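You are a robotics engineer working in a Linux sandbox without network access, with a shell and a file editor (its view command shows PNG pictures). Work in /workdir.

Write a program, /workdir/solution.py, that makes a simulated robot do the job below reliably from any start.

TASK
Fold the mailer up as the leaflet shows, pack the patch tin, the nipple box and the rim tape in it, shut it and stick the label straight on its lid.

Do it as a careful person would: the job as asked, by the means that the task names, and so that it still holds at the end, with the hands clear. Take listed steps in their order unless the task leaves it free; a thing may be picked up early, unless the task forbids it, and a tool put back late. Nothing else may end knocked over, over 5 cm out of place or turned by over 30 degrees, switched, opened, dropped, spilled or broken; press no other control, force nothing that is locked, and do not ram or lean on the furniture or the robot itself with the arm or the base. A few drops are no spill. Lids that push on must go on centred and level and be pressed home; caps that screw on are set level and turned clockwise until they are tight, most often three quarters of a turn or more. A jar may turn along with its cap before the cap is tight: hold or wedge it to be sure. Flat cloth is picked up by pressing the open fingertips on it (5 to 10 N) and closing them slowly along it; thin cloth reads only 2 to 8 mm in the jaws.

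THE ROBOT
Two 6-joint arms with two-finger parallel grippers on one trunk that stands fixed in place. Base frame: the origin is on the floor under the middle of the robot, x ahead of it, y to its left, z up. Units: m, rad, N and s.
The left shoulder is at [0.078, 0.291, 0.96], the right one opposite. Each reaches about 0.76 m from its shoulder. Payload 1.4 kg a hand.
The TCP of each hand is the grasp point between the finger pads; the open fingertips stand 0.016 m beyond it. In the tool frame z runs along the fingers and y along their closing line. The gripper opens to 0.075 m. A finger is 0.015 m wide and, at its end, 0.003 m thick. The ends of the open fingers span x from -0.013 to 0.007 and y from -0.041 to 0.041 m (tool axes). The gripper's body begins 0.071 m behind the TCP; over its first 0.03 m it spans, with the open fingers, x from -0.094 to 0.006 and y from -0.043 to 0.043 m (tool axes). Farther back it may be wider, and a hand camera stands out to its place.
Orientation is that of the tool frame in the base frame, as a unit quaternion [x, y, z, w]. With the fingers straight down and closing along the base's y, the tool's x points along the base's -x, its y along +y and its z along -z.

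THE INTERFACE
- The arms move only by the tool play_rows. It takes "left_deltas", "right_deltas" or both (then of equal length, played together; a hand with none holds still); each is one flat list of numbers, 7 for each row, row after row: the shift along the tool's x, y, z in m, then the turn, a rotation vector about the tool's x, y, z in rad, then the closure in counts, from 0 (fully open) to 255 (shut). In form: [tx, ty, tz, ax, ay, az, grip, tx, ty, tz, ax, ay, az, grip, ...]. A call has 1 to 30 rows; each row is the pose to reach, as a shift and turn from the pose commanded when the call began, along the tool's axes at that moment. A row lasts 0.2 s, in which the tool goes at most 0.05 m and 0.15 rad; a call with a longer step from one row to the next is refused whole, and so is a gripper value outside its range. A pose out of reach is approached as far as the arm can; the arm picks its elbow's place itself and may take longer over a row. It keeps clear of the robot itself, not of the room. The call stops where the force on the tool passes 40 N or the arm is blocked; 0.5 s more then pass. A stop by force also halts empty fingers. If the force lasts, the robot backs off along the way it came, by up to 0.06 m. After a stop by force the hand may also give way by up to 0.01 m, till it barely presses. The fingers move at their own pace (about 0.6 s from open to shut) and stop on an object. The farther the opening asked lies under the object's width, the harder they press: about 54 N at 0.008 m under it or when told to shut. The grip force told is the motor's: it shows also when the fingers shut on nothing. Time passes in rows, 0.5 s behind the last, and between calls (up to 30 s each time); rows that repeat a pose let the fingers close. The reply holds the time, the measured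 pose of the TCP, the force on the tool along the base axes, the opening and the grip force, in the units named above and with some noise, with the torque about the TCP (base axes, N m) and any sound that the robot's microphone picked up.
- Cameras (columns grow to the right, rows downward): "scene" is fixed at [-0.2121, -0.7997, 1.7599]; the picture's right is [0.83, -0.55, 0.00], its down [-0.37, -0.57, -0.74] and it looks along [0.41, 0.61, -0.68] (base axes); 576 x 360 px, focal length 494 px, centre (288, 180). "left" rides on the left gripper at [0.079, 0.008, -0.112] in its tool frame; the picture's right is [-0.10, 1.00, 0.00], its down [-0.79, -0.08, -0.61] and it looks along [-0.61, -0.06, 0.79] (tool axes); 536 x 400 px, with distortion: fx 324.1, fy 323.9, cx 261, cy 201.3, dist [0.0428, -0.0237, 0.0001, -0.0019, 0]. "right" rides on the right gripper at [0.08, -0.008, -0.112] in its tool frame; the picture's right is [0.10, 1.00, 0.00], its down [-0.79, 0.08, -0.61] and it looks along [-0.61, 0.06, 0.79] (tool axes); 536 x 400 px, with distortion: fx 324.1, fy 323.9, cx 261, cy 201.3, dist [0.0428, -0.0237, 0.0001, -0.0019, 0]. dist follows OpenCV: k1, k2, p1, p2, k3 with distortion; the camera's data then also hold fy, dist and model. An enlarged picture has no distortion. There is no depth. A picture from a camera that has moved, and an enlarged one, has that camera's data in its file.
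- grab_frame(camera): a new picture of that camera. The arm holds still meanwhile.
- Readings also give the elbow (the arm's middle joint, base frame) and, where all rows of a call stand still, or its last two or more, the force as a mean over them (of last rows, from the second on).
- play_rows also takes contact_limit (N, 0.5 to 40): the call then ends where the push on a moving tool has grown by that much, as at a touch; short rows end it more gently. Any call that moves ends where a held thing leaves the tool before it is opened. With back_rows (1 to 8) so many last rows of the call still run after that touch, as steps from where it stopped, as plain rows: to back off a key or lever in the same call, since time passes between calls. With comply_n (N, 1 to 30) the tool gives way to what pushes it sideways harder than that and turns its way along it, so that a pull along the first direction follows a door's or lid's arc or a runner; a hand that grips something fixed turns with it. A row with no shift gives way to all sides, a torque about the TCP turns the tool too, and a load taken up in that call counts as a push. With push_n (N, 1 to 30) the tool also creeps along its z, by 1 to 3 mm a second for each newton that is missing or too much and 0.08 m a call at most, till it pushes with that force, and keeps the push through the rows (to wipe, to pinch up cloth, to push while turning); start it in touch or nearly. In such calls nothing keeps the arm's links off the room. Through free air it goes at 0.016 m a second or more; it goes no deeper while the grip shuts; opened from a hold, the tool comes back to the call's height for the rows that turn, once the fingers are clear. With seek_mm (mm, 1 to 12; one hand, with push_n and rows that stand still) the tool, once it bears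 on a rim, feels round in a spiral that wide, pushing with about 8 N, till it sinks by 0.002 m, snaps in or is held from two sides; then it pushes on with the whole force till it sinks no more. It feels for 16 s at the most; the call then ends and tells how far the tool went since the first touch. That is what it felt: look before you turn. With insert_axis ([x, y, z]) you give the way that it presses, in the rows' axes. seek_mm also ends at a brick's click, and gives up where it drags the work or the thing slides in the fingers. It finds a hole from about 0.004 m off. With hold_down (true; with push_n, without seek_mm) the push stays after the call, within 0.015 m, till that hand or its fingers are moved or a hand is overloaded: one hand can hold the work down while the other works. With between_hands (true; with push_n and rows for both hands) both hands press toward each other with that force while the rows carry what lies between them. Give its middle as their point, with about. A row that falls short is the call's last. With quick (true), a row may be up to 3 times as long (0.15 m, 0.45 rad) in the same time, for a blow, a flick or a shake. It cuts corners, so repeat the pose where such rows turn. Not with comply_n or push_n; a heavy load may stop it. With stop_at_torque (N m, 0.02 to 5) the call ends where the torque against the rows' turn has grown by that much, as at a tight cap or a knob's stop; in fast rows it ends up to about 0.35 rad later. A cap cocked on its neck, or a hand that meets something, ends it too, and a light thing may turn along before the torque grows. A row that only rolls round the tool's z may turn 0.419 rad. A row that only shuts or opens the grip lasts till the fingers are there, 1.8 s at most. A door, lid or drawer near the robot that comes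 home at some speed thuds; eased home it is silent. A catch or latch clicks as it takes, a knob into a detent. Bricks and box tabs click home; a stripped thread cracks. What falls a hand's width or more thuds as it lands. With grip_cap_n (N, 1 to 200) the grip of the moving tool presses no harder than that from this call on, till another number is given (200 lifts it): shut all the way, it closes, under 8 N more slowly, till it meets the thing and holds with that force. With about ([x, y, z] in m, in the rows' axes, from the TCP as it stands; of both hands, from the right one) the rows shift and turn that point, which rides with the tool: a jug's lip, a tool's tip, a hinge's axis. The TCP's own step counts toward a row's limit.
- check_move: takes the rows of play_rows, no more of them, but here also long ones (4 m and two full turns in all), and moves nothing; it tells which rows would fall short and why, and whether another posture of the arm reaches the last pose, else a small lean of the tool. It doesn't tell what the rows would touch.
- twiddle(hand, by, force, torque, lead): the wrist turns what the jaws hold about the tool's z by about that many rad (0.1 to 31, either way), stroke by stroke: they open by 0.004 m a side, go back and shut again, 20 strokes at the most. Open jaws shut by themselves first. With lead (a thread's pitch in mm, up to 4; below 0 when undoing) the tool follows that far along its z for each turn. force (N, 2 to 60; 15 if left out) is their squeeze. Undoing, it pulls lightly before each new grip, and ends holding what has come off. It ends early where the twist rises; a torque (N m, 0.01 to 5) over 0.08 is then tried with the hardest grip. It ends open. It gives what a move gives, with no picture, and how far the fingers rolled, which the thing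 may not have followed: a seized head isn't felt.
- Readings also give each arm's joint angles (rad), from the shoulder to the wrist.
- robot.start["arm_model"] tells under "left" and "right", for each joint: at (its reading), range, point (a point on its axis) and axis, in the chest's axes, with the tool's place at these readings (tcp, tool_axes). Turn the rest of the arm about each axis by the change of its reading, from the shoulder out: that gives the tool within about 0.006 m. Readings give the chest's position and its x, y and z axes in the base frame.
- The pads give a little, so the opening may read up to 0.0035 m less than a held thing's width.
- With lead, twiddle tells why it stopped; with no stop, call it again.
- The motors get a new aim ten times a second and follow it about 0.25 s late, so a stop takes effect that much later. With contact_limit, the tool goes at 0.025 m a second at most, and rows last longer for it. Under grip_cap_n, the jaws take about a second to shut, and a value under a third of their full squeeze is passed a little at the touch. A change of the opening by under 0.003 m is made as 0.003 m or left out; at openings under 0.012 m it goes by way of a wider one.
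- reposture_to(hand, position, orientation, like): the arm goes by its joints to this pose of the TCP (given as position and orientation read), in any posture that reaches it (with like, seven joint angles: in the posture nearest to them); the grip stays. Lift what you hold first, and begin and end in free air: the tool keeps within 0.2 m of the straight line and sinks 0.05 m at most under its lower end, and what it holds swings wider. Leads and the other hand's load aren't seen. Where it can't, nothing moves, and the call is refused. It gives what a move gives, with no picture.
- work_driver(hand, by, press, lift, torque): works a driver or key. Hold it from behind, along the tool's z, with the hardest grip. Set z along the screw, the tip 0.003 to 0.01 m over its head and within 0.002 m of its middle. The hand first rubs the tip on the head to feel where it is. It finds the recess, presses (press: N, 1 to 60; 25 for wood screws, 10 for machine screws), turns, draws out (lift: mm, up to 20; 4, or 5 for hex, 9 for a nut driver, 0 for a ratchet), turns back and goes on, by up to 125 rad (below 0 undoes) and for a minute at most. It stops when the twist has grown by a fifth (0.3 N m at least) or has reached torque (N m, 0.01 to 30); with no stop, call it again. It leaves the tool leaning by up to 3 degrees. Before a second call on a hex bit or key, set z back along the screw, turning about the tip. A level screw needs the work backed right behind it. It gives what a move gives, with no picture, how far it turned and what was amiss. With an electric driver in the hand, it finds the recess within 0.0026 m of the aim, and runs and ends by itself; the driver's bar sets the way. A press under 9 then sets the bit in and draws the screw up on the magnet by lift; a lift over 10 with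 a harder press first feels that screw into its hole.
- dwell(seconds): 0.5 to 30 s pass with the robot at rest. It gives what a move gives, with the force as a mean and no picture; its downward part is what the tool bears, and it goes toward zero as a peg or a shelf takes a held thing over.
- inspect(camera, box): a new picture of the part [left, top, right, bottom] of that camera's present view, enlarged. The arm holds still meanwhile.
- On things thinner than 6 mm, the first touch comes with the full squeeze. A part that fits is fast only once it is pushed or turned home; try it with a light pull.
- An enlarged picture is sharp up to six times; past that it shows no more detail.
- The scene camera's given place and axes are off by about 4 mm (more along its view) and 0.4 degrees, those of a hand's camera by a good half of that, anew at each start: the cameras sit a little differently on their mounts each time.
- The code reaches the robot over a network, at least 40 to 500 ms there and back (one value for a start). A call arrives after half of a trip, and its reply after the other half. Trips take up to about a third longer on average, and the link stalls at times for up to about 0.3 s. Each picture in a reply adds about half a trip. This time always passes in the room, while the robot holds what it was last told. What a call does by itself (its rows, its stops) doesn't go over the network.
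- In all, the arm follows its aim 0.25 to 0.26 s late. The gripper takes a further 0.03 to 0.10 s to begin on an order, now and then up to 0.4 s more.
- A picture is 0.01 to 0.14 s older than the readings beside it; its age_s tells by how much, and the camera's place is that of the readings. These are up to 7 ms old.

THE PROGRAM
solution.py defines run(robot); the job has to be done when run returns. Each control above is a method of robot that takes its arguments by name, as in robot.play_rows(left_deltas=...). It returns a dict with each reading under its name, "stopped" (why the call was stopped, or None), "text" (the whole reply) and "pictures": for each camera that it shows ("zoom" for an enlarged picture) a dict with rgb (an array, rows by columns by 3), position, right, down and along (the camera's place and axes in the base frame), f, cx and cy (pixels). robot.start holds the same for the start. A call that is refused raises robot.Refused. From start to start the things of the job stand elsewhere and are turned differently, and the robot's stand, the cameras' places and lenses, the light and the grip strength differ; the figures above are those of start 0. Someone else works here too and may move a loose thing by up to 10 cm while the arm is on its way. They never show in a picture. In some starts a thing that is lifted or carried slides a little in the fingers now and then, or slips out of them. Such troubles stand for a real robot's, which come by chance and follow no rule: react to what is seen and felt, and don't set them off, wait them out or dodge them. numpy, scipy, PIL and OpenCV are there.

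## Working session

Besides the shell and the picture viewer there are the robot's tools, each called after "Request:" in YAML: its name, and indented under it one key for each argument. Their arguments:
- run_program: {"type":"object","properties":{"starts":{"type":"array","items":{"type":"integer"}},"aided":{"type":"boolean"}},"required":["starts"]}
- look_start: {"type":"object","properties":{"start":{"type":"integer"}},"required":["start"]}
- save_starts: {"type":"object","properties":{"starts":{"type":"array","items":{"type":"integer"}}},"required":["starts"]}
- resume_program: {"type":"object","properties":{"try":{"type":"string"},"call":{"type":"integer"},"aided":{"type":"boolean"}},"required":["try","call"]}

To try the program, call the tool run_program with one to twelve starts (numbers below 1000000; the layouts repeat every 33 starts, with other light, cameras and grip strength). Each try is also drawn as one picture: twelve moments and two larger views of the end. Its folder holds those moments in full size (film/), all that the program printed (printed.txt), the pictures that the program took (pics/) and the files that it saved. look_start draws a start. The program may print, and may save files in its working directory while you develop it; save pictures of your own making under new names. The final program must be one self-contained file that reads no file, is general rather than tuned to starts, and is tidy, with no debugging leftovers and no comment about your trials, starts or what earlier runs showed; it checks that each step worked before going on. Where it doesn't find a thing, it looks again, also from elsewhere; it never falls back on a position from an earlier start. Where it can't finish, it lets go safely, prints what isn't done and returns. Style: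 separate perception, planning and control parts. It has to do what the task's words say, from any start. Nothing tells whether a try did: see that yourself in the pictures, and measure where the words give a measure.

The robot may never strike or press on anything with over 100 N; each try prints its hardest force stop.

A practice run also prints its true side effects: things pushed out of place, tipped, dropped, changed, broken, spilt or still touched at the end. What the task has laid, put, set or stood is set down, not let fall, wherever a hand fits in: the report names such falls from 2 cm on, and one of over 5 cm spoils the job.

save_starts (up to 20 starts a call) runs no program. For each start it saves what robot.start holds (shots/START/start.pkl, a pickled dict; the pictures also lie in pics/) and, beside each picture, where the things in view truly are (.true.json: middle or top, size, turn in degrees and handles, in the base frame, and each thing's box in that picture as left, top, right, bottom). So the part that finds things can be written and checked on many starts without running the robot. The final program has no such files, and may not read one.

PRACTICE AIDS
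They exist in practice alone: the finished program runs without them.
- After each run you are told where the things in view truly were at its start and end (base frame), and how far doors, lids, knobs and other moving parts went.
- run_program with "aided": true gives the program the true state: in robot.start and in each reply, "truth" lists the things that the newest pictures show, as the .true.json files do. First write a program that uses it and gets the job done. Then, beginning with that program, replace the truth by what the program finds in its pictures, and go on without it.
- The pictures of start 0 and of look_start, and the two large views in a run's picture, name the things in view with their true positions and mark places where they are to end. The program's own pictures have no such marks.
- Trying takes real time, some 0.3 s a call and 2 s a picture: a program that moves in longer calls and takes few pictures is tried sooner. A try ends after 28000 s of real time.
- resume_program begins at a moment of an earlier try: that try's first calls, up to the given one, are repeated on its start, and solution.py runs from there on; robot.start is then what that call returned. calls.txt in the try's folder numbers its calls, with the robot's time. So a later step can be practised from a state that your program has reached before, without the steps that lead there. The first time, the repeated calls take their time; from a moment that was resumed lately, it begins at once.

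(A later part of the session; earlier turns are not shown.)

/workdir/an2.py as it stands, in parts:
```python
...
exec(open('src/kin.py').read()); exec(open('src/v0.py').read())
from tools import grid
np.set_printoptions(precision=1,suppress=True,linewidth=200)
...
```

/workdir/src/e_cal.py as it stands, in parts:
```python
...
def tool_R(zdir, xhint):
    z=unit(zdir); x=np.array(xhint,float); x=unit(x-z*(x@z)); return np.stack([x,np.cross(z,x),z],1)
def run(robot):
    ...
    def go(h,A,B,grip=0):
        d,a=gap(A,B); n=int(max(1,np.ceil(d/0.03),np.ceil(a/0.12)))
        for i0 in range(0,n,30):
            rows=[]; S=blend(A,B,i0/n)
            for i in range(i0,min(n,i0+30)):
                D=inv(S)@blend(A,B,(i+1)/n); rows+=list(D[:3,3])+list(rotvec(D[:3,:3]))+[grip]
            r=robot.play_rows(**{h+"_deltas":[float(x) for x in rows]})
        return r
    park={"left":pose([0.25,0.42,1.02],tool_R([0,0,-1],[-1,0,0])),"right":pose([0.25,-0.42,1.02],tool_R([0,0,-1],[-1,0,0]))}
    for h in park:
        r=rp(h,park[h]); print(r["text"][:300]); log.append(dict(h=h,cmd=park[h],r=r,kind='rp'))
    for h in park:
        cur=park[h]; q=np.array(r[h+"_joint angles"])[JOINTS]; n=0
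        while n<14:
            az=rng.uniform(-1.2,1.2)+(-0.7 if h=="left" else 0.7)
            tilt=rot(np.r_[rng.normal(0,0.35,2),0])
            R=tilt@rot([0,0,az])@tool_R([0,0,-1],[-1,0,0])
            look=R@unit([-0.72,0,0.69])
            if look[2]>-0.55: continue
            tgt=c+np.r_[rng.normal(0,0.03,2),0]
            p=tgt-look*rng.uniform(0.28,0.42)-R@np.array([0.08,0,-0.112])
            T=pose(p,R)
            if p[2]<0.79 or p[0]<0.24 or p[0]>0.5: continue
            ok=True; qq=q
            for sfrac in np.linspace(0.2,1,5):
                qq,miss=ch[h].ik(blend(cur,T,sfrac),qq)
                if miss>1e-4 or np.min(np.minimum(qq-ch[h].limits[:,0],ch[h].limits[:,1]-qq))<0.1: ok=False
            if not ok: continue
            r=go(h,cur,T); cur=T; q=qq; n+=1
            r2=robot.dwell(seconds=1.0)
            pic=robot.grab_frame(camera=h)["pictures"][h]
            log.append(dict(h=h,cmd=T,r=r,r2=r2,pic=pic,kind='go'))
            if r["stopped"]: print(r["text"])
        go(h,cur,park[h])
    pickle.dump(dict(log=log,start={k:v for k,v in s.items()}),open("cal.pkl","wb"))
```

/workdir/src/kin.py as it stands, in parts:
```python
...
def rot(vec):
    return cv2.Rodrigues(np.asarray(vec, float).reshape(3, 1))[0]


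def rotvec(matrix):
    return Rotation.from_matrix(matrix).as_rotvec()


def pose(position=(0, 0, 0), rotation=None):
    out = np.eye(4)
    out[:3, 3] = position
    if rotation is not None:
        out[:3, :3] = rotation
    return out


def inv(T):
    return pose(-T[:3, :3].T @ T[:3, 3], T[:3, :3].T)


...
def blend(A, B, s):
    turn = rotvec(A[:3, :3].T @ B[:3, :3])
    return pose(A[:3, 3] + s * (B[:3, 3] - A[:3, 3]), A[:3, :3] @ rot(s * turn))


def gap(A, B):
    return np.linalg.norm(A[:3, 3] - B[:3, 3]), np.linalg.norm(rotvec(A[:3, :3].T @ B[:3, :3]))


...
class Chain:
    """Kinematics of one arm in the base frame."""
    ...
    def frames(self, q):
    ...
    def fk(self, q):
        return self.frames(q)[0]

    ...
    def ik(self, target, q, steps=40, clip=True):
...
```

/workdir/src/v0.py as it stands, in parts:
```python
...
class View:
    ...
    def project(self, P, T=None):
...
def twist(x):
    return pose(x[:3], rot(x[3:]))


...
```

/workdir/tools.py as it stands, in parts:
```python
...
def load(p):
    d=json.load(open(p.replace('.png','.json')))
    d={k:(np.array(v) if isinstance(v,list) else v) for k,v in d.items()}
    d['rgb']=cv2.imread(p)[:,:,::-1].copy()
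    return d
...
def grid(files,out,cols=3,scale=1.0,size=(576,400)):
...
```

```bash
cd /workdir; cat > an3.py <<'EOF'
import pickle,sys
exec(open('src/kin.py').read()); exec(open('src/v0.py').read())
from scipy.optimize import least_squares
np.set_printoptions(precision=1,suppress=True,linewidth=200)
def gravity(ch,q):
    T,P,A=ch.frames(q)
    coms=[(P[1]+P[2])/2,(P[2]+P[3])/2,P[3],P[4],(P[5]+T[:3,3])/2*0+P[5]+0.05*T[:3,2]+0.02*T[:3,0]]
    ms=[1.2,0.9,0.4,0.4,0.8]; link=[1,2,3,4,5]
    tau=np.zeros(6)
    for c,m,l in zip(coms,ms,link):
        for j in range(l+1): tau[j]+=A[j]@np.cross(c-P[j],[0,0,-9.81*m])
    return tau
for run in sys.argv[1:]:
    D=pickle.load(open(run+'/cal.pkl','rb')); s=D['start']
    chest=pose(s["chest position"],np.array(s["chest axes"]).T)
    ch={h:Chain(s["arm_model"][h],chest) for h in ("left","right")}
    F=pickle.load(open(run+'/fit.pkl','rb'))
    for h in ch:
        E=[e for e in F if e['h']==h]
        prev=None
        for e in E:
            e['q']=ch[h].ik(e['Tr'],e['q'])[0]
            e['tau']=gravity(ch[h],e['q'])
            pc=prev if prev is not None else pose([0.25,0.42 if h=='left' else -0.42,1.02],np.diag([-1,1,-1.]))
            e['dir']=np.sign(e['q']-ch[h].ik(blend(pc,e['cmd'],0.85),e['q'])[0]); prev=e['cmd']
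        for name,use in (('off',[0]),('off+mount',[0,1]),('+grav',[0,1,2]),('+dir',[0,1,3]),('+base',[0,1,4]),('+scale',[0,1,5]),('+grav+base',[0,1,2,4]),('all',[0,1,2,3,4])):
            def model(x,e):
                X=np.zeros((6,6)); X[use]=x.reshape(-1,6)
                q=e['q']+X[0]+X[2]*e['tau']+X[3]*e['dir']+X[5]*(e['q']-[0.6,0.5,1.8,0.8,1.57,0])
                return twist(X[4])@ch[h].fk(q)@inv(e['Tr'])@e['Tc0']@twist(X[1])
            def res(x):
                out=[]
                for e in E:
                    d=inv(e['Tc'])@model(x,e); v=np.r_[d[:3,3],rotvec(d[:3,:3])]
                    Hh=e['J'].T@e['J']/0.3**2/8; C=np.linalg.inv(Hh)+np.diag([0.0003**2]*3+[0.001**2]*3)
                    out.append(np.linalg.cholesky(np.linalg.inv(C)).T@v)
                X=np.zeros((6,6)); X[use]=x.reshape(-1,6)
                return np.r_[np.concatenate(out),X[0]/0.05,X[1]/0.003,X[2]/0.02,X[3]/0.01,X[4]/0.01,X[5]/0.02]
            sol=least_squares(res,np.zeros(6*len(use)))
            d=np.array([(model(sol.x,e)@inv(e['Tc0'])@e['Tr'])[:3,3]-e['Tt'][:3,3] for e in E])
            a=np.array([np.degrees(gap(model(sol.x,e),e['Tc'])[1]) for e in E])
            print(run[-7:],h,name,'cost %.0f'%sol.cost,'rms mm',np.sqrt((d**2).mean(0))*1e3,'deg %.2f'%np.sqrt((a**2).mean()),sol.x.reshape(-1,6).ravel()*1e3)
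EOF
python3 an3.py runs/005_start3 runs/005_start7
```

```text
_start3 left off cost 842 rms mm [1.7 3.7 1.5] deg 0.34 [ 22.6  32.3 -34.3  19.9  71.5 -37. ]
_start3 left off+mount cost 286 rms mm [1.3 2.1 0.8] deg 0.36 [ 20.4  11.2 -12.2  16.9  65.5 -39.9   4.2   2.2   4.2   2.3   2.    1. ]
_start3 left +grav cost 196 rms mm [1.1 1.7 1. ] deg 0.34 [ 21.4  20.4 -10.7  21.6  66.5 -38.4   4.2   1.3   4.9  -1.8   3.3   2.   -0.   -1.   -1.2  11.3 -10.6  28.3]
_start3 left +dir cost 150 rms mm [0.9 1.6 0.8] deg 0.33 [ 21.6  15.3 -16.9  19.4  65.7 -38.7   4.1   1.7   3.6   0.9   1.9   1.1  -3.   -1.2   0.5  -2.    1.5  -1.4]
_start3 left +base cost 107 rms mm [0.6 1.2 0.5] deg 0.33 [ 16.6  13.3  22.1  -0.2  62.5 -34.6   3.7   1.6   0.9  -0.4   0.4  -0.1  23.2  -6.8  -0.7  -2.7 -18.9  -8. ]
_start3 left +scale cost 117 rms mm [0.7 1.2 0.8] deg 0.35 [ 21.6  25.6 -20.9  15.8  67.4 -37.4   3.6   1.6   0.7  -3.8   3.4   2.2 -24.8 -19.7  -7.6 -11.3   9.1  -3.1]
_start3 left +grav+base cost 80 rms mm [0.5 0.9 0.4] deg 0.24 [ 15.6   9.2  17.9   2.1  61.8 -34.9   3.7  -0.6   3.2   1.    0.6   0.1   0.    0.5   0.2  12.3  13.4   9.6  23.1  -7.9   2.   -3.8 -19.4  -8.1]
_start3 left all cost 39 rms mm [0.4 0.6 0.4] deg 0.18 [ 20.2  18.9   9.8   1.3  60.8 -31.5   3.6  -0.7   3.7  -0.8  -0.1  -0.5  -0.    0.1   0.2  11.7   8.5   5.7  -2.5  -0.4   0.8   0.7  -0.4  -1.   20.6  -2.3   2.9  -0.5 -17.6  -7.1]
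_start3 right off cost 1315 rms mm [2.8 4.3 2. ] deg 0.71 [-17.4  47.6 -49.6  50.4  -0.9 -50.4]
_start3 right off+mount cost 346 rms mm [1.2 1.7 1.7] deg 0.49 [-20.3  16.  -17.3  46.9  -9.4 -52.5  -5.4   2.    6.3  -0.1  -4.   -2.7]
_start3 right +grav cost 163 rms mm [1.  1.  1.2] deg 0.42 [-18.5  26.   20.   61.3  -6.6 -49.9  -4.3  -0.4   9.3  -1.6  -4.6  -3.2   0.   -1.3 -10.8  22.    2.   20.3]
_start3 right +dir cost 179 rms mm [1.2 1.1 1.4] deg 0.38 [-20.2  15.1 -27.5  58.3  -8.5 -51.4  -4.3   0.2   8.4  -2.3  -5.   -3.5  -2.1   0.2   2.9  -2.8  -1.1  -1.2]
_start3 right +base cost 77 rms mm [0.9 1.  0.7] deg 0.52 [-16.1   1.4  22.6  34.8 -12.9 -40.9  -1.9   1.8   1.4  -3.5  -1.7  -1.2  22.2   1.8  -5.   -2.6 -12.3   6.1]
_start3 right +scale cost 113 rms mm [0.8 0.8 1.4] deg 0.42 [-17.3  28.3 -35.4  58.3  -6.9 -53.3  -3.3  -0.2   5.3  -5.3  -4.9  -3.5 -19.6 -10.1   5.6  -9.4   0.   -5.7]
_start3 right +grav+base cost 52 rms mm [0.7 0.9 0.7] deg 0.43 [-16.2  -4.1  19.3  46.9 -12.3 -40.2  -1.9   0.2   3.4   0.7  -1.4  -1.   -0.    1.1  -2.1  15.4  17.4   0.4  26.9   5.1  -5.1   1.9 -18.7   7.7]
_start3 right all cost 46 rms mm [0.7 0.8 0.7] deg 0.40 [-17.   -3.8  15.1  50.9 -13.2 -41.4  -2.1   0.3   3.4  -0.7  -1.8  -1.3   0.    1.2  -2.3  13.6  12.2  -0.2  -1.   -0.3   0.2  -0.4  -0.6  -0.8  25.9   4.2  -6.2   1.2 -18.5   7.3]
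_start7 left off cost 1557 rms mm [2.9 5.5 2.8] deg 0.67 [-25.5  60.7 -64.5  59.5  -9.7  -6.3]
_start7 left off+mount cost 274 rms mm [1.6 1.7 2.1] deg 0.41 [-23.8  23.3 -32.4  58.  -19.5  -6.7   4.    1.9   9.   -0.2   6.5   4.5]
_start7 left +grav cost 170 rms mm [1.4 1.3 2. ] deg 0.43 [-23.5  25.4   1.   64.1 -20.6  -6.7   4.1   0.7  10.4   0.7   7.6   5.3  -0.   -0.8  -8.5  14.8   3.   34.7]
_start7 left +dir cost 175 rms mm [1.2 1.6 2.1] deg 0.40 [-25.7  28.4 -35.5  56.2 -20.   -7.8   3.8   2.1   7.5  -0.7   6.2   4.3  -3.7  -3.4  -0.8  -0.4  -1.1  -0.8]
_start7 left +base cost 87 rms mm [0.7 1.3 1.7] deg 0.48 [-13.5  -4.2  25.2  27.6 -29.7   9.8   3.5   2.9   2.3  -0.5   2.1   1.   20.   13.3  -6.2  16.5  -6.7  -4.6]
_start7 left +scale cost 151 rms mm [1.1 1.4 2. ] deg 0.44 [-24.8  30.8 -40.2  58.1 -20.9  -6.6   3.8   1.    6.9  -1.6   8.2   5.7 -18.   -9.6  -2.2 -10.9  -1.3  -2.4]
_start7 left +grav+base cost 56 rms mm [0.7 1.1 1.6] deg 0.42 [-15.8 -17.9  22.4  38.5 -29.    7.8   3.9   1.7   3.7   3.    2.    0.9  -0.    1.4  -0.8  12.1  14.3  21.7  23.9   9.4  -7.5  12.7 -11.7  -5.9]
_start7 left all cost 44 rms mm [0.6 1.  1.7] deg 0.41 [-16.3 -11.5  21.5  35.  -28.5   7.    4.    2.1   3.6   1.4   2.5   1.3   0.    1.3  -0.7  11.9   5.2  15.1  -0.8  -2.5  -2.    0.8  -2.2   0.3  22.1   6.8  -5.5   9.9 -10.6  -5.5]
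_start7 right off cost 1221 rms mm [2.6 4.2 3.1] deg 0.88 [-24.5  40.9 -43.1  45.3 -17.8 -76.8]
_start7 right off+mount cost 249 rms mm [1.7 1.8 2.6] deg 0.83 [-26.2   7.8   0.   25.1 -35.9 -79.8  -4.3   2.9   6.4   6.8 -11.4  -8.5]
_start7 right +grav cost 194 rms mm [1.4 1.6 2.6] deg 0.76 [-24.7  21.2 -17.3  31.2 -30.5 -77.8  -4.1   1.5   6.7   3.5  -7.9  -5.8   0.   -1.    1.8  16.   -2.3  15.4]
_start7 right +dir cost 182 rms mm [1.4 1.7 2.7] deg 0.80 [-24.2  11.2  -4.3  27.3 -31.8 -77.8  -4.5   2.4   6.    3.8  -8.6  -6.4  -0.5  -1.    0.6  -2.5   0.9  -2.6]
_start7 right +base cost 76 rms mm [0.9 0.7 2.1] deg 0.63 [-12.2   8.   15.7  18.6 -44.4 -59.   -3.7   1.7   2.2  -0.4  -3.7  -2.6  24.1 -12.7  -4.7 -11.2 -16.4   5.9]
_start7 right +scale cost 177 rms mm [1.5 1.4 2.5] deg 0.75 [-21.7  22.4 -14.8  33.8 -33.9 -77.1  -4.3   2.    3.8   1.4 -10.9  -8.1 -12.7  -8.8   0.7  -8.4   2.   -3.1]
_start7 right +grav+base cost 57 rms mm [0.9 0.7 2.2] deg 0.59 [-13.   10.8   2.3  21.7 -41.6 -59.2  -3.5   0.2   3.4   0.3  -1.8  -1.1  -0.    0.2   1.5  12.4   8.9   4.5  25.5  -9.7  -2.9  -7.7 -18.5   6.5]
_start7 right all cost 46 rms mm [0.9 0.7 2.3] deg 0.58 [-13.4   9.    0.8  19.4 -39.7 -60.1  -3.5   0.4   3.4   0.8  -1.6  -1.   -0.    0.2   2.5  11.2   9.5  -5.4   0.1  -1.   -0.6  -0.8   0.4  -1.7  24.3  -7.8  -2.6  -6.2 -17.4   6.3]
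```

View /workdir/runs/005_start3/film.png

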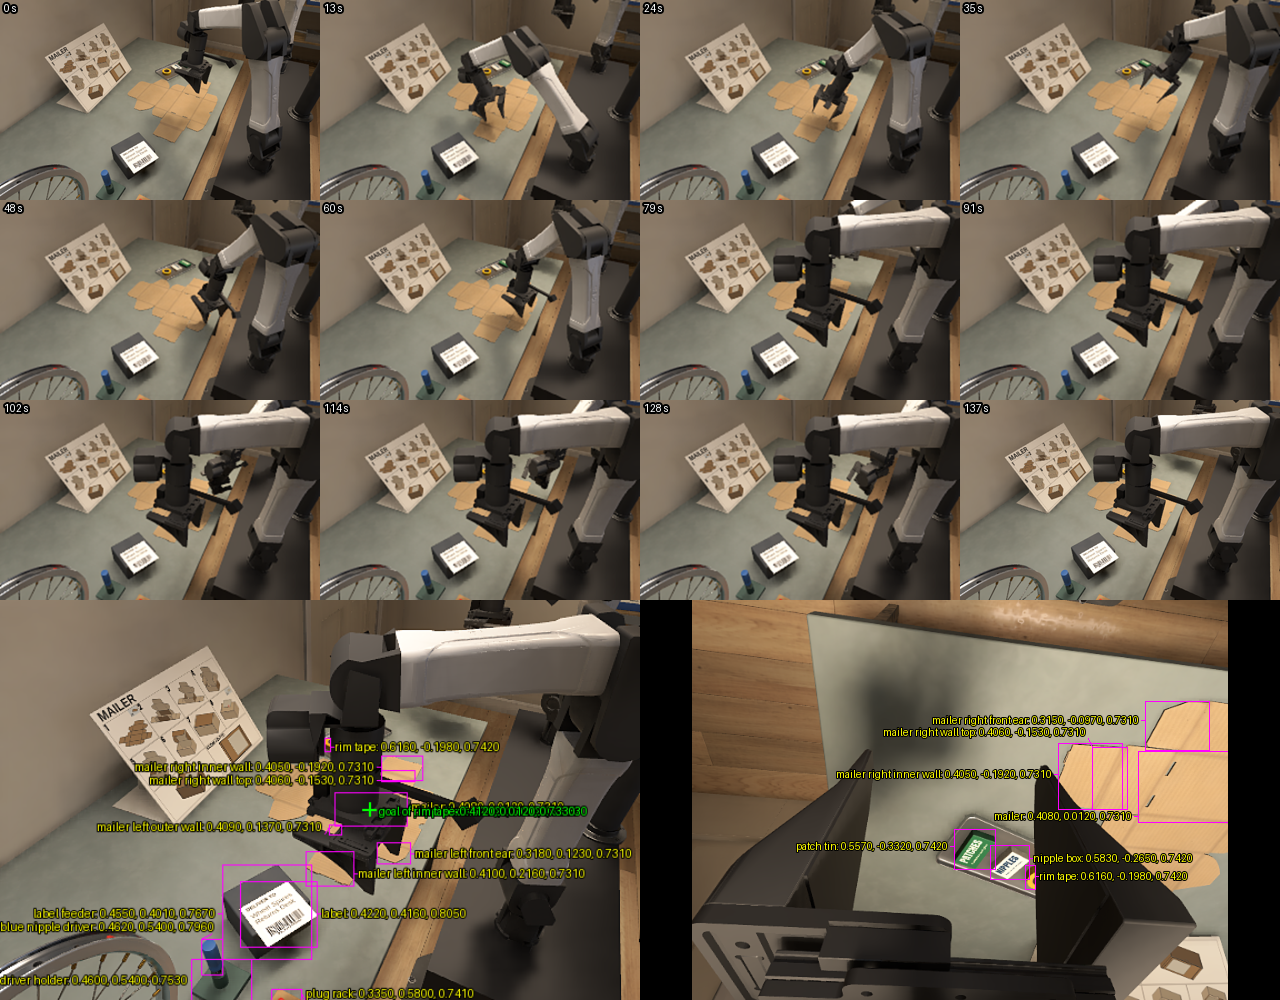

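```bash
cd /workdir; ls -la --time-style=full-iso runs/005_start3/ runs/005_start7/solution.py solution.py| cut -c24-; ls runs/005_start3/film; python3 -c "
import json,numpy as np
for i in range(33):
    d=json.load(open(f'shots/{i}/pics/000_scene.json')); print(i,np.round(d['position'],2),round(d['f']),end=' | ')
"
```

```text
t 5126 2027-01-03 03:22:28.522093166 +0000 runs/005_start7/solution.py
t 5126 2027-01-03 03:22:14.938652625 +0000 solution.py



t     4096 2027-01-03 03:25:29.942755079 +0000 .
t     4096 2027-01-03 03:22:28.514746405 +0000 ..
t 20225289 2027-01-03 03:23:49.866750294 +0000 cal.pkl
t     1693 1970-01-01 00:00:00.000000000 +0000 calls.txt
t     4096 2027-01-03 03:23:55.090750544 +0000 film
t  1434691 1970-01-01 00:00:00.000000000 +0000 film.png
t   176884 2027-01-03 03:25:29.947063560 +0000 fit.pkl
t     4096 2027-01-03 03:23:47.861809011 +0000 pics
t      602 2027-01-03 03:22:30.755420774 +0000 printed.txt
t     5126 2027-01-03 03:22:28.403915470 +0000 solution.py
00_0s.png
01_13s.png
02_24s.png
03_35s.png
04_48s.png
05_60s.png
06_79s.png
07_91s.png
08_102s.png
09_114s.png
10_128s.png
11_137s.png
0 [-0.21 -0.8   1.76] 494 | 1 [-0.06  0.75  1.38] 494 | 2 [-0.04 -0.44  1.65] 364 | 3 [0.15 0.78 1.43] 391 | 4 [0.28 0.82 1.51] 408 | 5 [ 0.11 -1.09  1.64] 494 | 6 [0.35 0.55 1.7 ] 419 | 7 [0.36 0.77 1.54] 355 | 8 [0.19 0.67 1.52] 338 | 9 [0.13 0.03 1.9 ] 394 | 10 [-0.29  1.08  2.15] 494 | 11 [0.32 0.73 1.49] 381 | 12 [-0.04  1.1   1.53] 494 | 13 [-0.02  1.02  1.59] 494 | 14 [0.18 0.74 1.48] 380 | 15 [-0.72 -1.62  1.99] 494 | 16 [0.12 0.7  1.56] 346 | 17 [-0.21 -1.19  2.04] 494 | 18 [ 0.4  -0.62  1.67] 379 | 19 [0.24 0.65 1.67] 324 | 20 [ 0.3  -0.85  1.56] 376 | 21 [0.32 0.85 1.44] 348 | 22 [ 0.13 -0.89  1.9 ] 494 | 23 [ 0.26 -0.88  2.01] 494 | 24 [-0.32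  0.83  1.77] 494 | 25 [-0.23  0.92  2.22] 494 | 26 [0.25 0.84 1.5 ] 384 | 27 [ 0.41 -0.68  1.58] 346 | 28 [0.01 1.41 1.95] 494 | 29 [ 0.28 -0.78  1.95] 494 | 30 [0.56 0.89 1.53] 396 | 31 [0.1  0.84 1.43] 474 | 32 [0.2  0.47 1.67] 315 | 
```

```bash
cd /workdir; python3 - <<'EOF'
s=open('src/e_cal.py').read()
s=s.replace("while n<14:","while n<22:").replace("rng.normal(0,0.35,2)","rng.normal(0,0.5,2)").replace("rng.uniform(0.28,0.42)","rng.uniform(0.22,0.40)").replace("rng.normal(0,0.03,2)","rng.normal(0,0.06,2)").replace("p[2]<0.79 or p[0]<0.24 or p[0]>0.5","p[2]<0.77 or p[0]<0.24 or p[0]>0.52 or abs(p[1])>0.25 or R[2,2]>-0.55").replace("rng.uniform(-1.2,1.2)","rng.uniform(-1.7,1.7)")
s=s.replace("r2=robot.dwell(seconds=1.0)","r2=robot.dwell(seconds=0.5)")
s=s.replace("""        go(h,cur,park[h])
""","""        go(h,cur,park[h])
        for g in (0,255):
            r=robot.play_rows(**{h+"_deltas":[0,0,0,0,0,0,g]*3})
            log.append(dict(h=h,kind='tips',g=g,r=r,pic=robot.grab_frame(camera=h)["pictures"][h],zoom=robot.inspect(camera=h,box=[130,110,400,260])["pictures"]["zoom"]))
    if abs(c[1]-0.161)<0.002:
        v=View(s["pictures"]["scene"]); h="left"; cur=park[h]
        for az,g in ((-0.75,0),(-0.75,255),(0.8,255),(0.8,0),(-1.5,0),(0,0),(-2.3,0),(-2.3,255)):
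            T=pose([0.40,0.25,0.86],rot([0,0,az])@tool_R([0,0,-1],[-1,0,0]))
            if az==-2.3: T=pose([0.45,0.25,0.90],rot([0,0,az])@tool_R([0,0,-1],[-1,0,0]))
            go(h,cur,T,g); cur=T; r=robot.play_rows(left_deltas=[0,0,0,0,0,0,g]*3)
            pics=[]
            for dz,w in ((0.02,55),(0.12,150)):
                p=v.project(T[:3,3]+[0,0,dz])
                pics.append(robot.inspect(camera="scene",box=[int(max(0,p[0]-w)),int(max(0,p[1]-w*0.62)),int(p[0]+w),int(p[1]+w*0.62)])["pictures"]["zoom"])
            log.append(dict(h=h,kind='shape',g=g,r=r,pics=pics))
""").replace('print(r["text"][:300]); ','')
open('src/e_cal2.py','w').write(s)
EOF
cat src/kin.py src/v0.py src/e_cal2.py > solution.py
```

```text
(no output)
```

Request:
run_program:
  starts: [1,9,11]
  aided: true

```text
start 1: the program ran to its end; ended at 225 s after 180 calls; force stops 0; side effects: none; picture: runs/006_start1/film.png
truly, at the start (base frame, m): mailer middle [0.398, 0.161, 0.731], turned -109.0 degrees; patch tin middle [0.415, -0.182, 0.742], turned -10.0 degrees; mailer inside top [0.402, 0.16, 0.733], turned -109.0 degrees; nipple box middle [0.399, -0.252, 0.742], turned -19.0 degrees; rim tape middle [0.377, -0.323, 0.742], turned -14.0 degrees; label middle [0.426, 0.468, 0.805], turned -68.0 degrees; mailer right inner wall middle [0.331, -0.031, 0.731], turned to 0.0 degrees (shut 90.0, open 0.0); mailer right wall top middle [0.344, 0.006, 0.731], turned to 0.0 degrees (shut 90.0, open 0.0); mailer right outer wall middle [0.357, 0.043, 0.731], turned to -0.0 degrees (shut 90.0, open 0.0); spares tray middle [0.397, -0.254, 0.736], turned -14.0 degrees; mailer right back ear middle [0.448, 0.027, 0.731], turned to 0.0 degrees (shut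 90.0, open 0.0); mailer front wall middle [0.31, 0.192, 0.731], turned to 0.0 degrees (shut 90.0, open 0.0); mailer right front ear middle [0.275, 0.088, 0.731], turned to -0.0 degrees (shut 90.0, open 0.0); mailer left front ear middle [0.348, 0.296, 0.731], turned to -0.0 degrees (shut 90.0, open 0.0); mailer right lid wing middle [0.537, 0.003, 0.731], turned to 0.0 degrees (shut 90.0, open 0.0); mailer left outer wall middle [0.439, 0.28, 0.731], turned to -0.0 degrees (shut 90.0, open 0.0)
truly, at the end (base frame, m): mailer middle [0.398, 0.161, 0.731], turned -109.0 degrees; patch tin middle [0.415, -0.182, 0.742], turned -10.0 degrees; mailer inside top [0.402, 0.16, 0.733], turned -109.0 degrees; nipple box middle [0.399, -0.252, 0.742], turned -19.0 degrees; rim tape middle [0.377, -0.323, 0.742], turned -14.0 degrees; label middle [0.426, 0.468, 0.805], turned -68.0 degrees; mailer left outer wall middle [0.439, 0.28, 0.731], turned to -0.0 degrees (shut 90.0, open 0.0); mailer left wall top middle [0.452, 0.317, 0.731], turned to 0.0 degrees (shut 90.0, open 0.0); mailer left back ear middle [0.521, 0.235, 0.731], turned to 0.0 degrees (shut 90.0, open 0.0); mailer left inner wall middle [0.465, 0.354, 0.731], turned to 0.0 degrees (shut 90.0, open 0.0); mailer left front ear middle [0.348, 0.296, 0.731], turned to -0.0 degrees (shut 90.0, open 0.0); mailer back wall middle [0.486, 0.131, 0.731], turned to -0.0 degrees (shut 90.0, open 0.0); mailer front wall middle [0.31, 0.192, 0.731], turned to 0.0 degrees (shut 90.0, open 0.0); mailer left lid wing middle [0.606, 0.199, 0.731], turned to 0.0 degrees (shut 90.0, open 0.0); mailer lid middle [0.572, 0.101, 0.731], turned to -0.0 degrees (shut 90.0, open 0.0); label feeder middle [0.46, 0.482, 0.767],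 turned -68.0 degrees
truly, parts that move: mailer right inner wall turns from 90 (shut) to 0 (open) degrees: 0 at the start, 0 to 0 on the way, 0 at the end; mailer right wall top turns from 90 (shut) to 0 (open) degrees: 0 at the start, 0 to 0 on the way, 0 at the end; mailer right outer wall turns from 90 (shut) to 0 (open) degrees: -0 at the start, -0 to -0 on the way, -0 at the end; mailer right back ear turns from 90 (shut) to 0 (open) degrees: 0 at the start, 0 to 0 on the way, 0 at the end; mailer front wall turns from 90 (shut) to 0 (open) degrees: 0 at the start, 0 to 0 on the way, 0 at the end; mailer right front ear turns from 90 (shut) to 0 (open) degrees: -0 at the start, -0 to -0 on the way, -0 at the end; mailer left front ear turns from 90 (shut) to 0 (open) degrees: -0 at the start, -0 to -0 on the way, -0 at the end; mailer right lid wing turns from 90 (shut) to 0 (open) degrees: 0 at the start, 0 to 0 on the way, 0 at the end

start 9: the program ran to its end; ended at 234 s after 148 calls; force stops 0; side effects: none; picture: runs/006_start9/film.png
truly, at the start (base frame, m): mailer middle [0.399, -0.019, 0.731], turned -122.0 degrees; patch tin middle [0.48, -0.469, 0.742], turned 161.0 degrees; mailer inside top [0.402, -0.021, 0.733], turned -122.0 degrees; nipple box middle [0.506, -0.401, 0.742], turned 152.0 degrees; rim tape middle [0.539, -0.335, 0.742], turned 157.0 degrees; label middle [0.35, 0.358, 0.805], turned -94.0 degrees; blue nipple driver middle [0.412, 0.49, 0.796], turned -90.0 degrees; label feeder middle [0.387, 0.356, 0.767], turned -94.0 degrees; driver holder middle [0.41, 0.49, 0.753], turned -90.0 degrees; plug rack middle [0.285, 0.53, 0.741], turned -90.0 degrees; front wheel middle [0.405, 0.745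, 0.93], turned -90.0 degrees; mailer left inner wall middle [0.508, 0.154, 0.731], turned to 0.0 degrees (shut 90.0, open 0.0); mailer left front ear middle [0.381, 0.124, 0.731], turned to -0.0 degrees (shut 90.0, open 0.0); spares tray middle [0.509, -0.4, 0.736], turned 157.0 degrees; mailer left wall top middle [0.487, 0.12, 0.731], turned to 0.0 degrees (shut 90.0, open 0.0); mailer left outer wall middle [0.466, 0.087, 0.731], turned to -0.0 degrees (shut 90.0, open 0.0)
truly, at the end (base frame, m): mailer middle [0.399, -0.019, 0.731], turned -122.0 degrees; patch tin middle [0.48, -0.469, 0.742], turned 161.0 degrees; mailer inside top [0.402, -0.021, 0.733], turned -122.0 degrees; nipple box middle [0.506, -0.401, 0.742], turned 152.0 degrees; rim tape middle [0.539, -0.335, 0.742], turned 157.0 degrees; label middle [0.35, 0.358, 0.805], turned -94.0 degrees; blue nipple driver middle [0.412, 0.49, 0.796], turned -90.0 degrees; rim plug middle [0.267, 0.476, 0.752], turned -90.0 degrees; rim plug middle [0.303, 0.476, 0.752], turned -90.0 degrees; rim plug middle [0.267, 0.512, 0.752], turned -90.0 degrees; rim plug middle [0.303, 0.512, 0.752], turned -90.0 degrees; label feeder middle [0.387, 0.356, 0.767], turned -94.0 degrees; rim plug middle [0.267, 0.548, 0.752], turned -90.0 degrees; rim plug middle [0.303, 0.548, 0.752], turned -90.0 degrees; plug rack middle [0.285, 0.53, 0.741], turned -90.0 degrees; rim plug middle [0.267, 0.584, 0.752], turned -90.0 degrees
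truly, parts that move: mailer left inner wall turns from 90 (shut) to 0 (open) degrees: 0 at the start, 0 to 0 on the way, 0 at the end; mailer left front ear turns from 90 (shut) to 0 (open) degrees: -0 at the start, -0 to -0 on the way, -0 at the end; mailer left wall top turns from 90 (shut) to 0 (open) degrees: 0 at the start, 0 to 0 on the way, 0 at the end; mailer left outer wall turns from 90 (shut) to 0 (open) degrees: -0 at the start, -0 to -0 on the way, -0 at the end; mailer right inner wall turns from 90 (shut) to 0 (open) degrees: 0 at the start, 0 to 0 on the way, 0 at the end; mailer right wall top turns from 90 (shut) to 0 (open) degrees: 0 at the start, 0 to 0 on the way, 0 at the end; mailer right outer wall turns from 90 (shut) to 0 (open) degrees: -0 at the start, -0 to -0 on the way, -0 at the end; mailer right back ear turns from 90 (shut) to 0 (open) degrees: 0 at the start, 0 to 0 on the way, 0 at the end

start 11: the program ran to its end; ended at 238 s after 148 calls; force stops 0; side effects: none; picture: runs/006_start11/film.png
truly, at the start (base frame, m): mailer middle [0.316, -0.03, 0.731], turned -92.0 degrees; patch tin middle [0.542, -0.379, 0.742], turned -169.0 degrees; mailer inside top [0.32, -0.03, 0.733], turned -92.0 degrees; nipple box middle [0.532, -0.308, 0.742], turned -178.0 degrees; rim tape middle [0.527, -0.234, 0.742], turned -173.0 degrees; label middle [0.319, 0.328, 0.805], turned -96.0 degrees; mailer left outer wall middle [0.32, 0.095, 0.731], turned to -0.0 degrees (shut 90.0, open 0.0); mailer left wall top middle [0.321, 0.134, 0.731], turned to 0.0 degrees (shut 90.0, open 0.0); mailer left back ear middle [0.411, 0.077, 0.731], turned to 0.0 degrees (shut 90.0, open 0.0); mailer left front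 ear middle [0.228, 0.083, 0.731], turned to -0.0 degrees (shut 90.0, open 0.0); mailer left inner wall middle [0.322, 0.174, 0.731], turned to 0.0 degrees (shut 90.0, open 0.0); mailer back wall middle [0.409, -0.033, 0.731], turned to -0.0 degrees (shut 90.0, open 0.0); mailer front wall middle [0.223, -0.027, 0.731], turned to 0.0 degrees (shut 90.0, open 0.0); mailer left lid wing middle [0.503, 0.068, 0.731], turned to 0.0 degrees (shut 90.0, open 0.0); mailer lid middle [0.5, -0.036, 0.731], turned to -0.0 degrees (shut 90.0, open 0.0); mailer right outer wall middle [0.311, -0.155, 0.731], turned to -0.0 degrees (shut 90.0, open 0.0)
truly, at the end (base frame, m): mailer middle [0.316, -0.03, 0.731], turned -92.0 degrees; patch tin middle [0.542, -0.379, 0.742], turned -169.0 degrees; nipple box middle [0.532, -0.308, 0.742], turned -178.0 degrees; rim tape middle [0.527, -0.234, 0.742], turned -173.0 degrees; label middle [0.319, 0.328, 0.805], turned -96.0 degrees; blue nipple driver middle [0.412, 0.49, 0.796], turned -90.0 degrees; rim plug middle [0.267, 0.476, 0.752], turned -90.0 degrees; rim plug middle [0.303, 0.476, 0.752], turned -90.0 degrees; rim plug middle [0.267, 0.512, 0.752], turned -90.0 degrees; rim plug middle [0.303, 0.512, 0.752], turned -90.0 degrees; label feeder middle [0.356, 0.324, 0.767], turned -96.0 degrees; rim plug middle [0.267, 0.548, 0.752], turned -90.0 degrees; rim plug middle [0.303, 0.548, 0.752], turned -90.0 degrees; plug rack middle [0.285, 0.53, 0.741], turned -90.0 degrees; rim plug middle [0.267, 0.584, 0.752], turned -90.0 degrees; rim plug middle [0.303, 0.584, 0.752], turned -90.0 degrees
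truly, parts that move: mailer left outer wall turns from 90 (shut) to 0 (open) degrees: -0 at the start, -0 to -0 on the way, -0 at the end; mailer left wall top turns from 90 (shut) to 0 (open) degrees: 0 at the start, 0 to 0 on the way, 0 at the end; mailer left back ear turns from 90 (shut) to 0 (open) degrees: 0 at the start, 0 to 0 on the way, 0 at the end; mailer left front ear turns from 90 (shut) to 0 (open) degrees: -0 at the start, -0 to -0 on the way, -0 at the end; mailer left inner wall turns from 90 (shut) to 0 (open) degrees: 0 at the start, 0 to 0 on the way, 0 at the end; mailer back wall turns from 90 (shut) to 0 (open) degrees: -0 at the start, -0 to -0 on the way, -0 at the end; mailer front wall turns from 90 (shut) to 0 (open) degrees: 0 at the start, 0 to 0 on the way, 0 at the end; mailer left lid wing turns from 90 (shut) to 0 (open) degrees: 0 at the start, 0 to 0 on the way, 0 at the end
```

```bash
cd /workdir; python3 - <<'EOF'
import pickle,numpy as np,cv2
from tools import *
D=pickle.load(open('runs/006_start1/cal.pkl','rb'))
S=[e for e in D['log'] if e['kind']=='shape']
def g(im): return (255*(im[:,:,::-1]/255.)**0.55).astype(np.uint8)
ims=[g(S[i]['pics'][0]['rgb']) for i in (0,1,2,3,4,7)]+[g(S[i]['pics'][1]['rgb']) for i in (0,2,7)]
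T=[e for e in D['log'] if e['kind']=='tips']
ims+=[g(T[0]['zoom']['rgb']),g(T[1]['zoom']['rgb']),g(T[1]['pic']['rgb'])]
grid(ims,'v/a.png',cols=3,size=(576,360))
EOF
sed -i 's/^    M=pose(\[m\[.centre.\].*$/    M=truepose(s["truth"])/' an2.py
cat >> tools.py <<'EOF'
FLAT={'mailer':{'centre':(0,0)},'front wall':{'centre':(0,-92.9),'pivot':(0,-56.5)},'back wall':{'centre':(0,92.9),'pivot':(0,56.5)},'lid':{'centre':(0,183.8),'pivot':(0,129.2)}}
for sd,sg in (('left',-1),('right',1)):
    for n,d in {'front ear':{'centre':(110.1,-91.7),'pivot':(84.8,-93.8)},'back ear':{'centre':(110.1,91.7),'pivot':(84.8,93.8)},'outer wall':{'centre':(125.05,0),'pivot':(88.3,0)},'wall top':{'centre':(164.7,0),'pivot':(161.3,0)},'inner wall':{'centre':(204.15,0),'pivot':(168,0)}}.items():
        FLAT[sd+' '+n]={k:(sg*v[0],v[1]) for k,v in d.items()}
def truepose(truth,z=0.733):
    A,B=[],[]
    for t in truth:
        n=t['name'].replace('mailer ','')
        for k,v in FLAT.get(n,{}).items():
            if abs(t.get('now',0))<0.6 and abs(t[k][2]-0.7315)<0.002: A.append(np.array(v)/1000); B.append(t[k][:2])
    A,B=np.array(A),np.array(B); a,b=A-A.mean(0),B-B.mean(0)
    th=np.arctan2((a[:,0]*b[:,1]-a[:,1]*b[:,0]).sum(),(a*b).sum())
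    M=np.eye(4); M[:2,:2]=[[np.cos(th),-np.sin(th)],[np.sin(th),np.cos(th)]]; M[:2,3]=B.mean(0)-M[:2,:2]@A.mean(0); M[2,3]=z
    return M
EOF
sed -i 's/^from tools import grid/from tools import grid,truepose/; s#^grid(ims.*##' an2.py
python3 an2.py runs/005_start3 runs/005_start7 runs/006_start1 > /tmp/a2.txt & python3 an2.py runs/006_start9 runs/006_start11 > /tmp/a3.txt; wait; cut -c1-11 /tmp/a2.txt /tmp/a3.txt | tr '\n' ' '
```

```text
l 98 0.17 d l 120 0.17  l 113 0.14  l 123 0.17  l 148 0.14  l 98 0.15 d l 151 0.19  l 81 0.20 d l 110 0.17  l 80 0.20 d l 61 0.22 d l 106 0.26  l 108 0.16  l 96 0.15 d r 77 0.14 d r 135 0.17  r 124 0.13  r 108 0.26  r 127 0.18  r 96 0.10 d r 97 0.15 d r 52 0.11 d r 64 0.14 d r 147 0.14  r 115 0.18  r 85 0.17 d r 135 0.13  r 85 0.11 d l 116 0.15  l 61 0.08 d l 110 0.19  l 68 0.29 d l 106 0.14  l 84 0.14 d l 123 0.11  l 94 0.15 d l 86 0.25 d l 83 0.14 d l 83 0.10 d l 74 0.17 d l 84 0.14 d l 134 0.13  r 112 0.16  r 68 0.18 d r 88 0.21 d r 105 0.23  r 173 0.16  r 59 0.11 d r 85 0.11 d r 66 0.16 d r 77 0.20 d r 130 0.19  r 107 0.18  r 58 0.07 d r 143 0.12  r 72 0.09 d l 103 0.12  l 67 0.11 d l 66 0.15 d l 85 0.10 d l 70 0.12 d l 62 0.08 d l 63 0.20 d l 118 0.11  l 68 0.12 d l 99 0.22 d l 60 0.25 d l 102 0.17  l 100 0.08  l 37 0.08 d l 62 0.27 d l 145 0.21  l 72 0.16 d l 71 0.10 d l 60 0.10 d l 110 0.16  l 106 0.14  l 102 0.17  r 47 0.07 d r 114 0.17  r 139 0.21  r 51 0.11 d r 127 0.17  r 68 0.28 d r 115 0.07  r 51 0.04 d r 160 0.11  r 106 0.13  r 41 0.11 d r 103 0.18  r 102 0.17  r 93 0.14 d r 149 0.25  r 80 0.11 d r 114 0.13  r 116 0.12  r 91 0.09 d r 104 0.12  r 108 0.16  r 110 0.27  l 82 0.14 d l 64 0.13 d l 156 0.17  l 147 0.15  l 118 0.20  l 87 0.15 d l 93 0.19 d l 106 0.28  l 53 0.08 d l 74 0.20 d l 164 0.23  l 73 0.35 d l 121 0.13  l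 77 0.15 d l 67 0.11 d l 32 0.14 d l 69 0.08 d l 75 0.08 d l 99 0.15 d l 84 0.10 d l 83 0.10 d l 87 0.11 d r 61 0.13 d r 82 0.10 d r 50 0.23 d r 52 0.15 d r 58 0.08 d r 92 0.19 d r 97 0.11 d r 57 0.06 d r 121 0.12  r 84 0.14 d r 40 0.08 d r 79 0.20 d r 134 0.19  r 59 0.20 d r 82 0.19 d r 81 0.20 d r 51 0.13 d r 72 0.17 d r 59 0.11 d r 77 0.15 d r 83 0.13 d r 98 0.21 d l 65 0.18 d l 124 0.16  l 70 0.15 d l 103 0.13  l 135 0.11  l 108 0.15  l 110 0.10  l 55 0.17 d l 51 0.13 d l 145 0.18  l 128 0.12  l 75 0.11 d l 28 0.12 d l 144 0.18  l 46 0.10 d l 116 0.16  l 87 0.12 d l 79 0.14 d l 114 0.23  l 108 0.16  l 74 0.13 d l 32 0.11 d r 111 0.17  r 75 0.10 d r 41 0.06 d r 76 0.12 d r 24 0.03 d r 66 0.11 d r 111 0.16  r 78 0.13 d r 43 0.12 d r 59 0.17 d r 55 0.15 d r 1 0.00 dp r 74 0.13 d r 141 0.17  r 56 0.08 d r 113 0.12  r 49 0.16 d r 76 0.11 d r 39 0.06 d r 42 0.07 d r 35 0.06 d r 27 0.14 d 
numpy/_core/fromnumeric.py:3860: RuntimeWarning: Mean of empty slice.
  return _methods._mean(a, axis=axis, dtype=dtype,
numpy/_core/_methods.py:144: RuntimeWarning: invalid value encountered in scalar divide
  ret = ret.dtype.type(ret / rcount)
numpy/_core/fromnumeric.py:3860: RuntimeWarning: Mean of empty slice.
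  return _methods._mean(a, axis=axis, dtype=dtype,
numpy/_core/_methods.py:144: RuntimeWarning: invalid value encountered in scalar divide
  ret = ret.dtype.type(ret / rcount)
```

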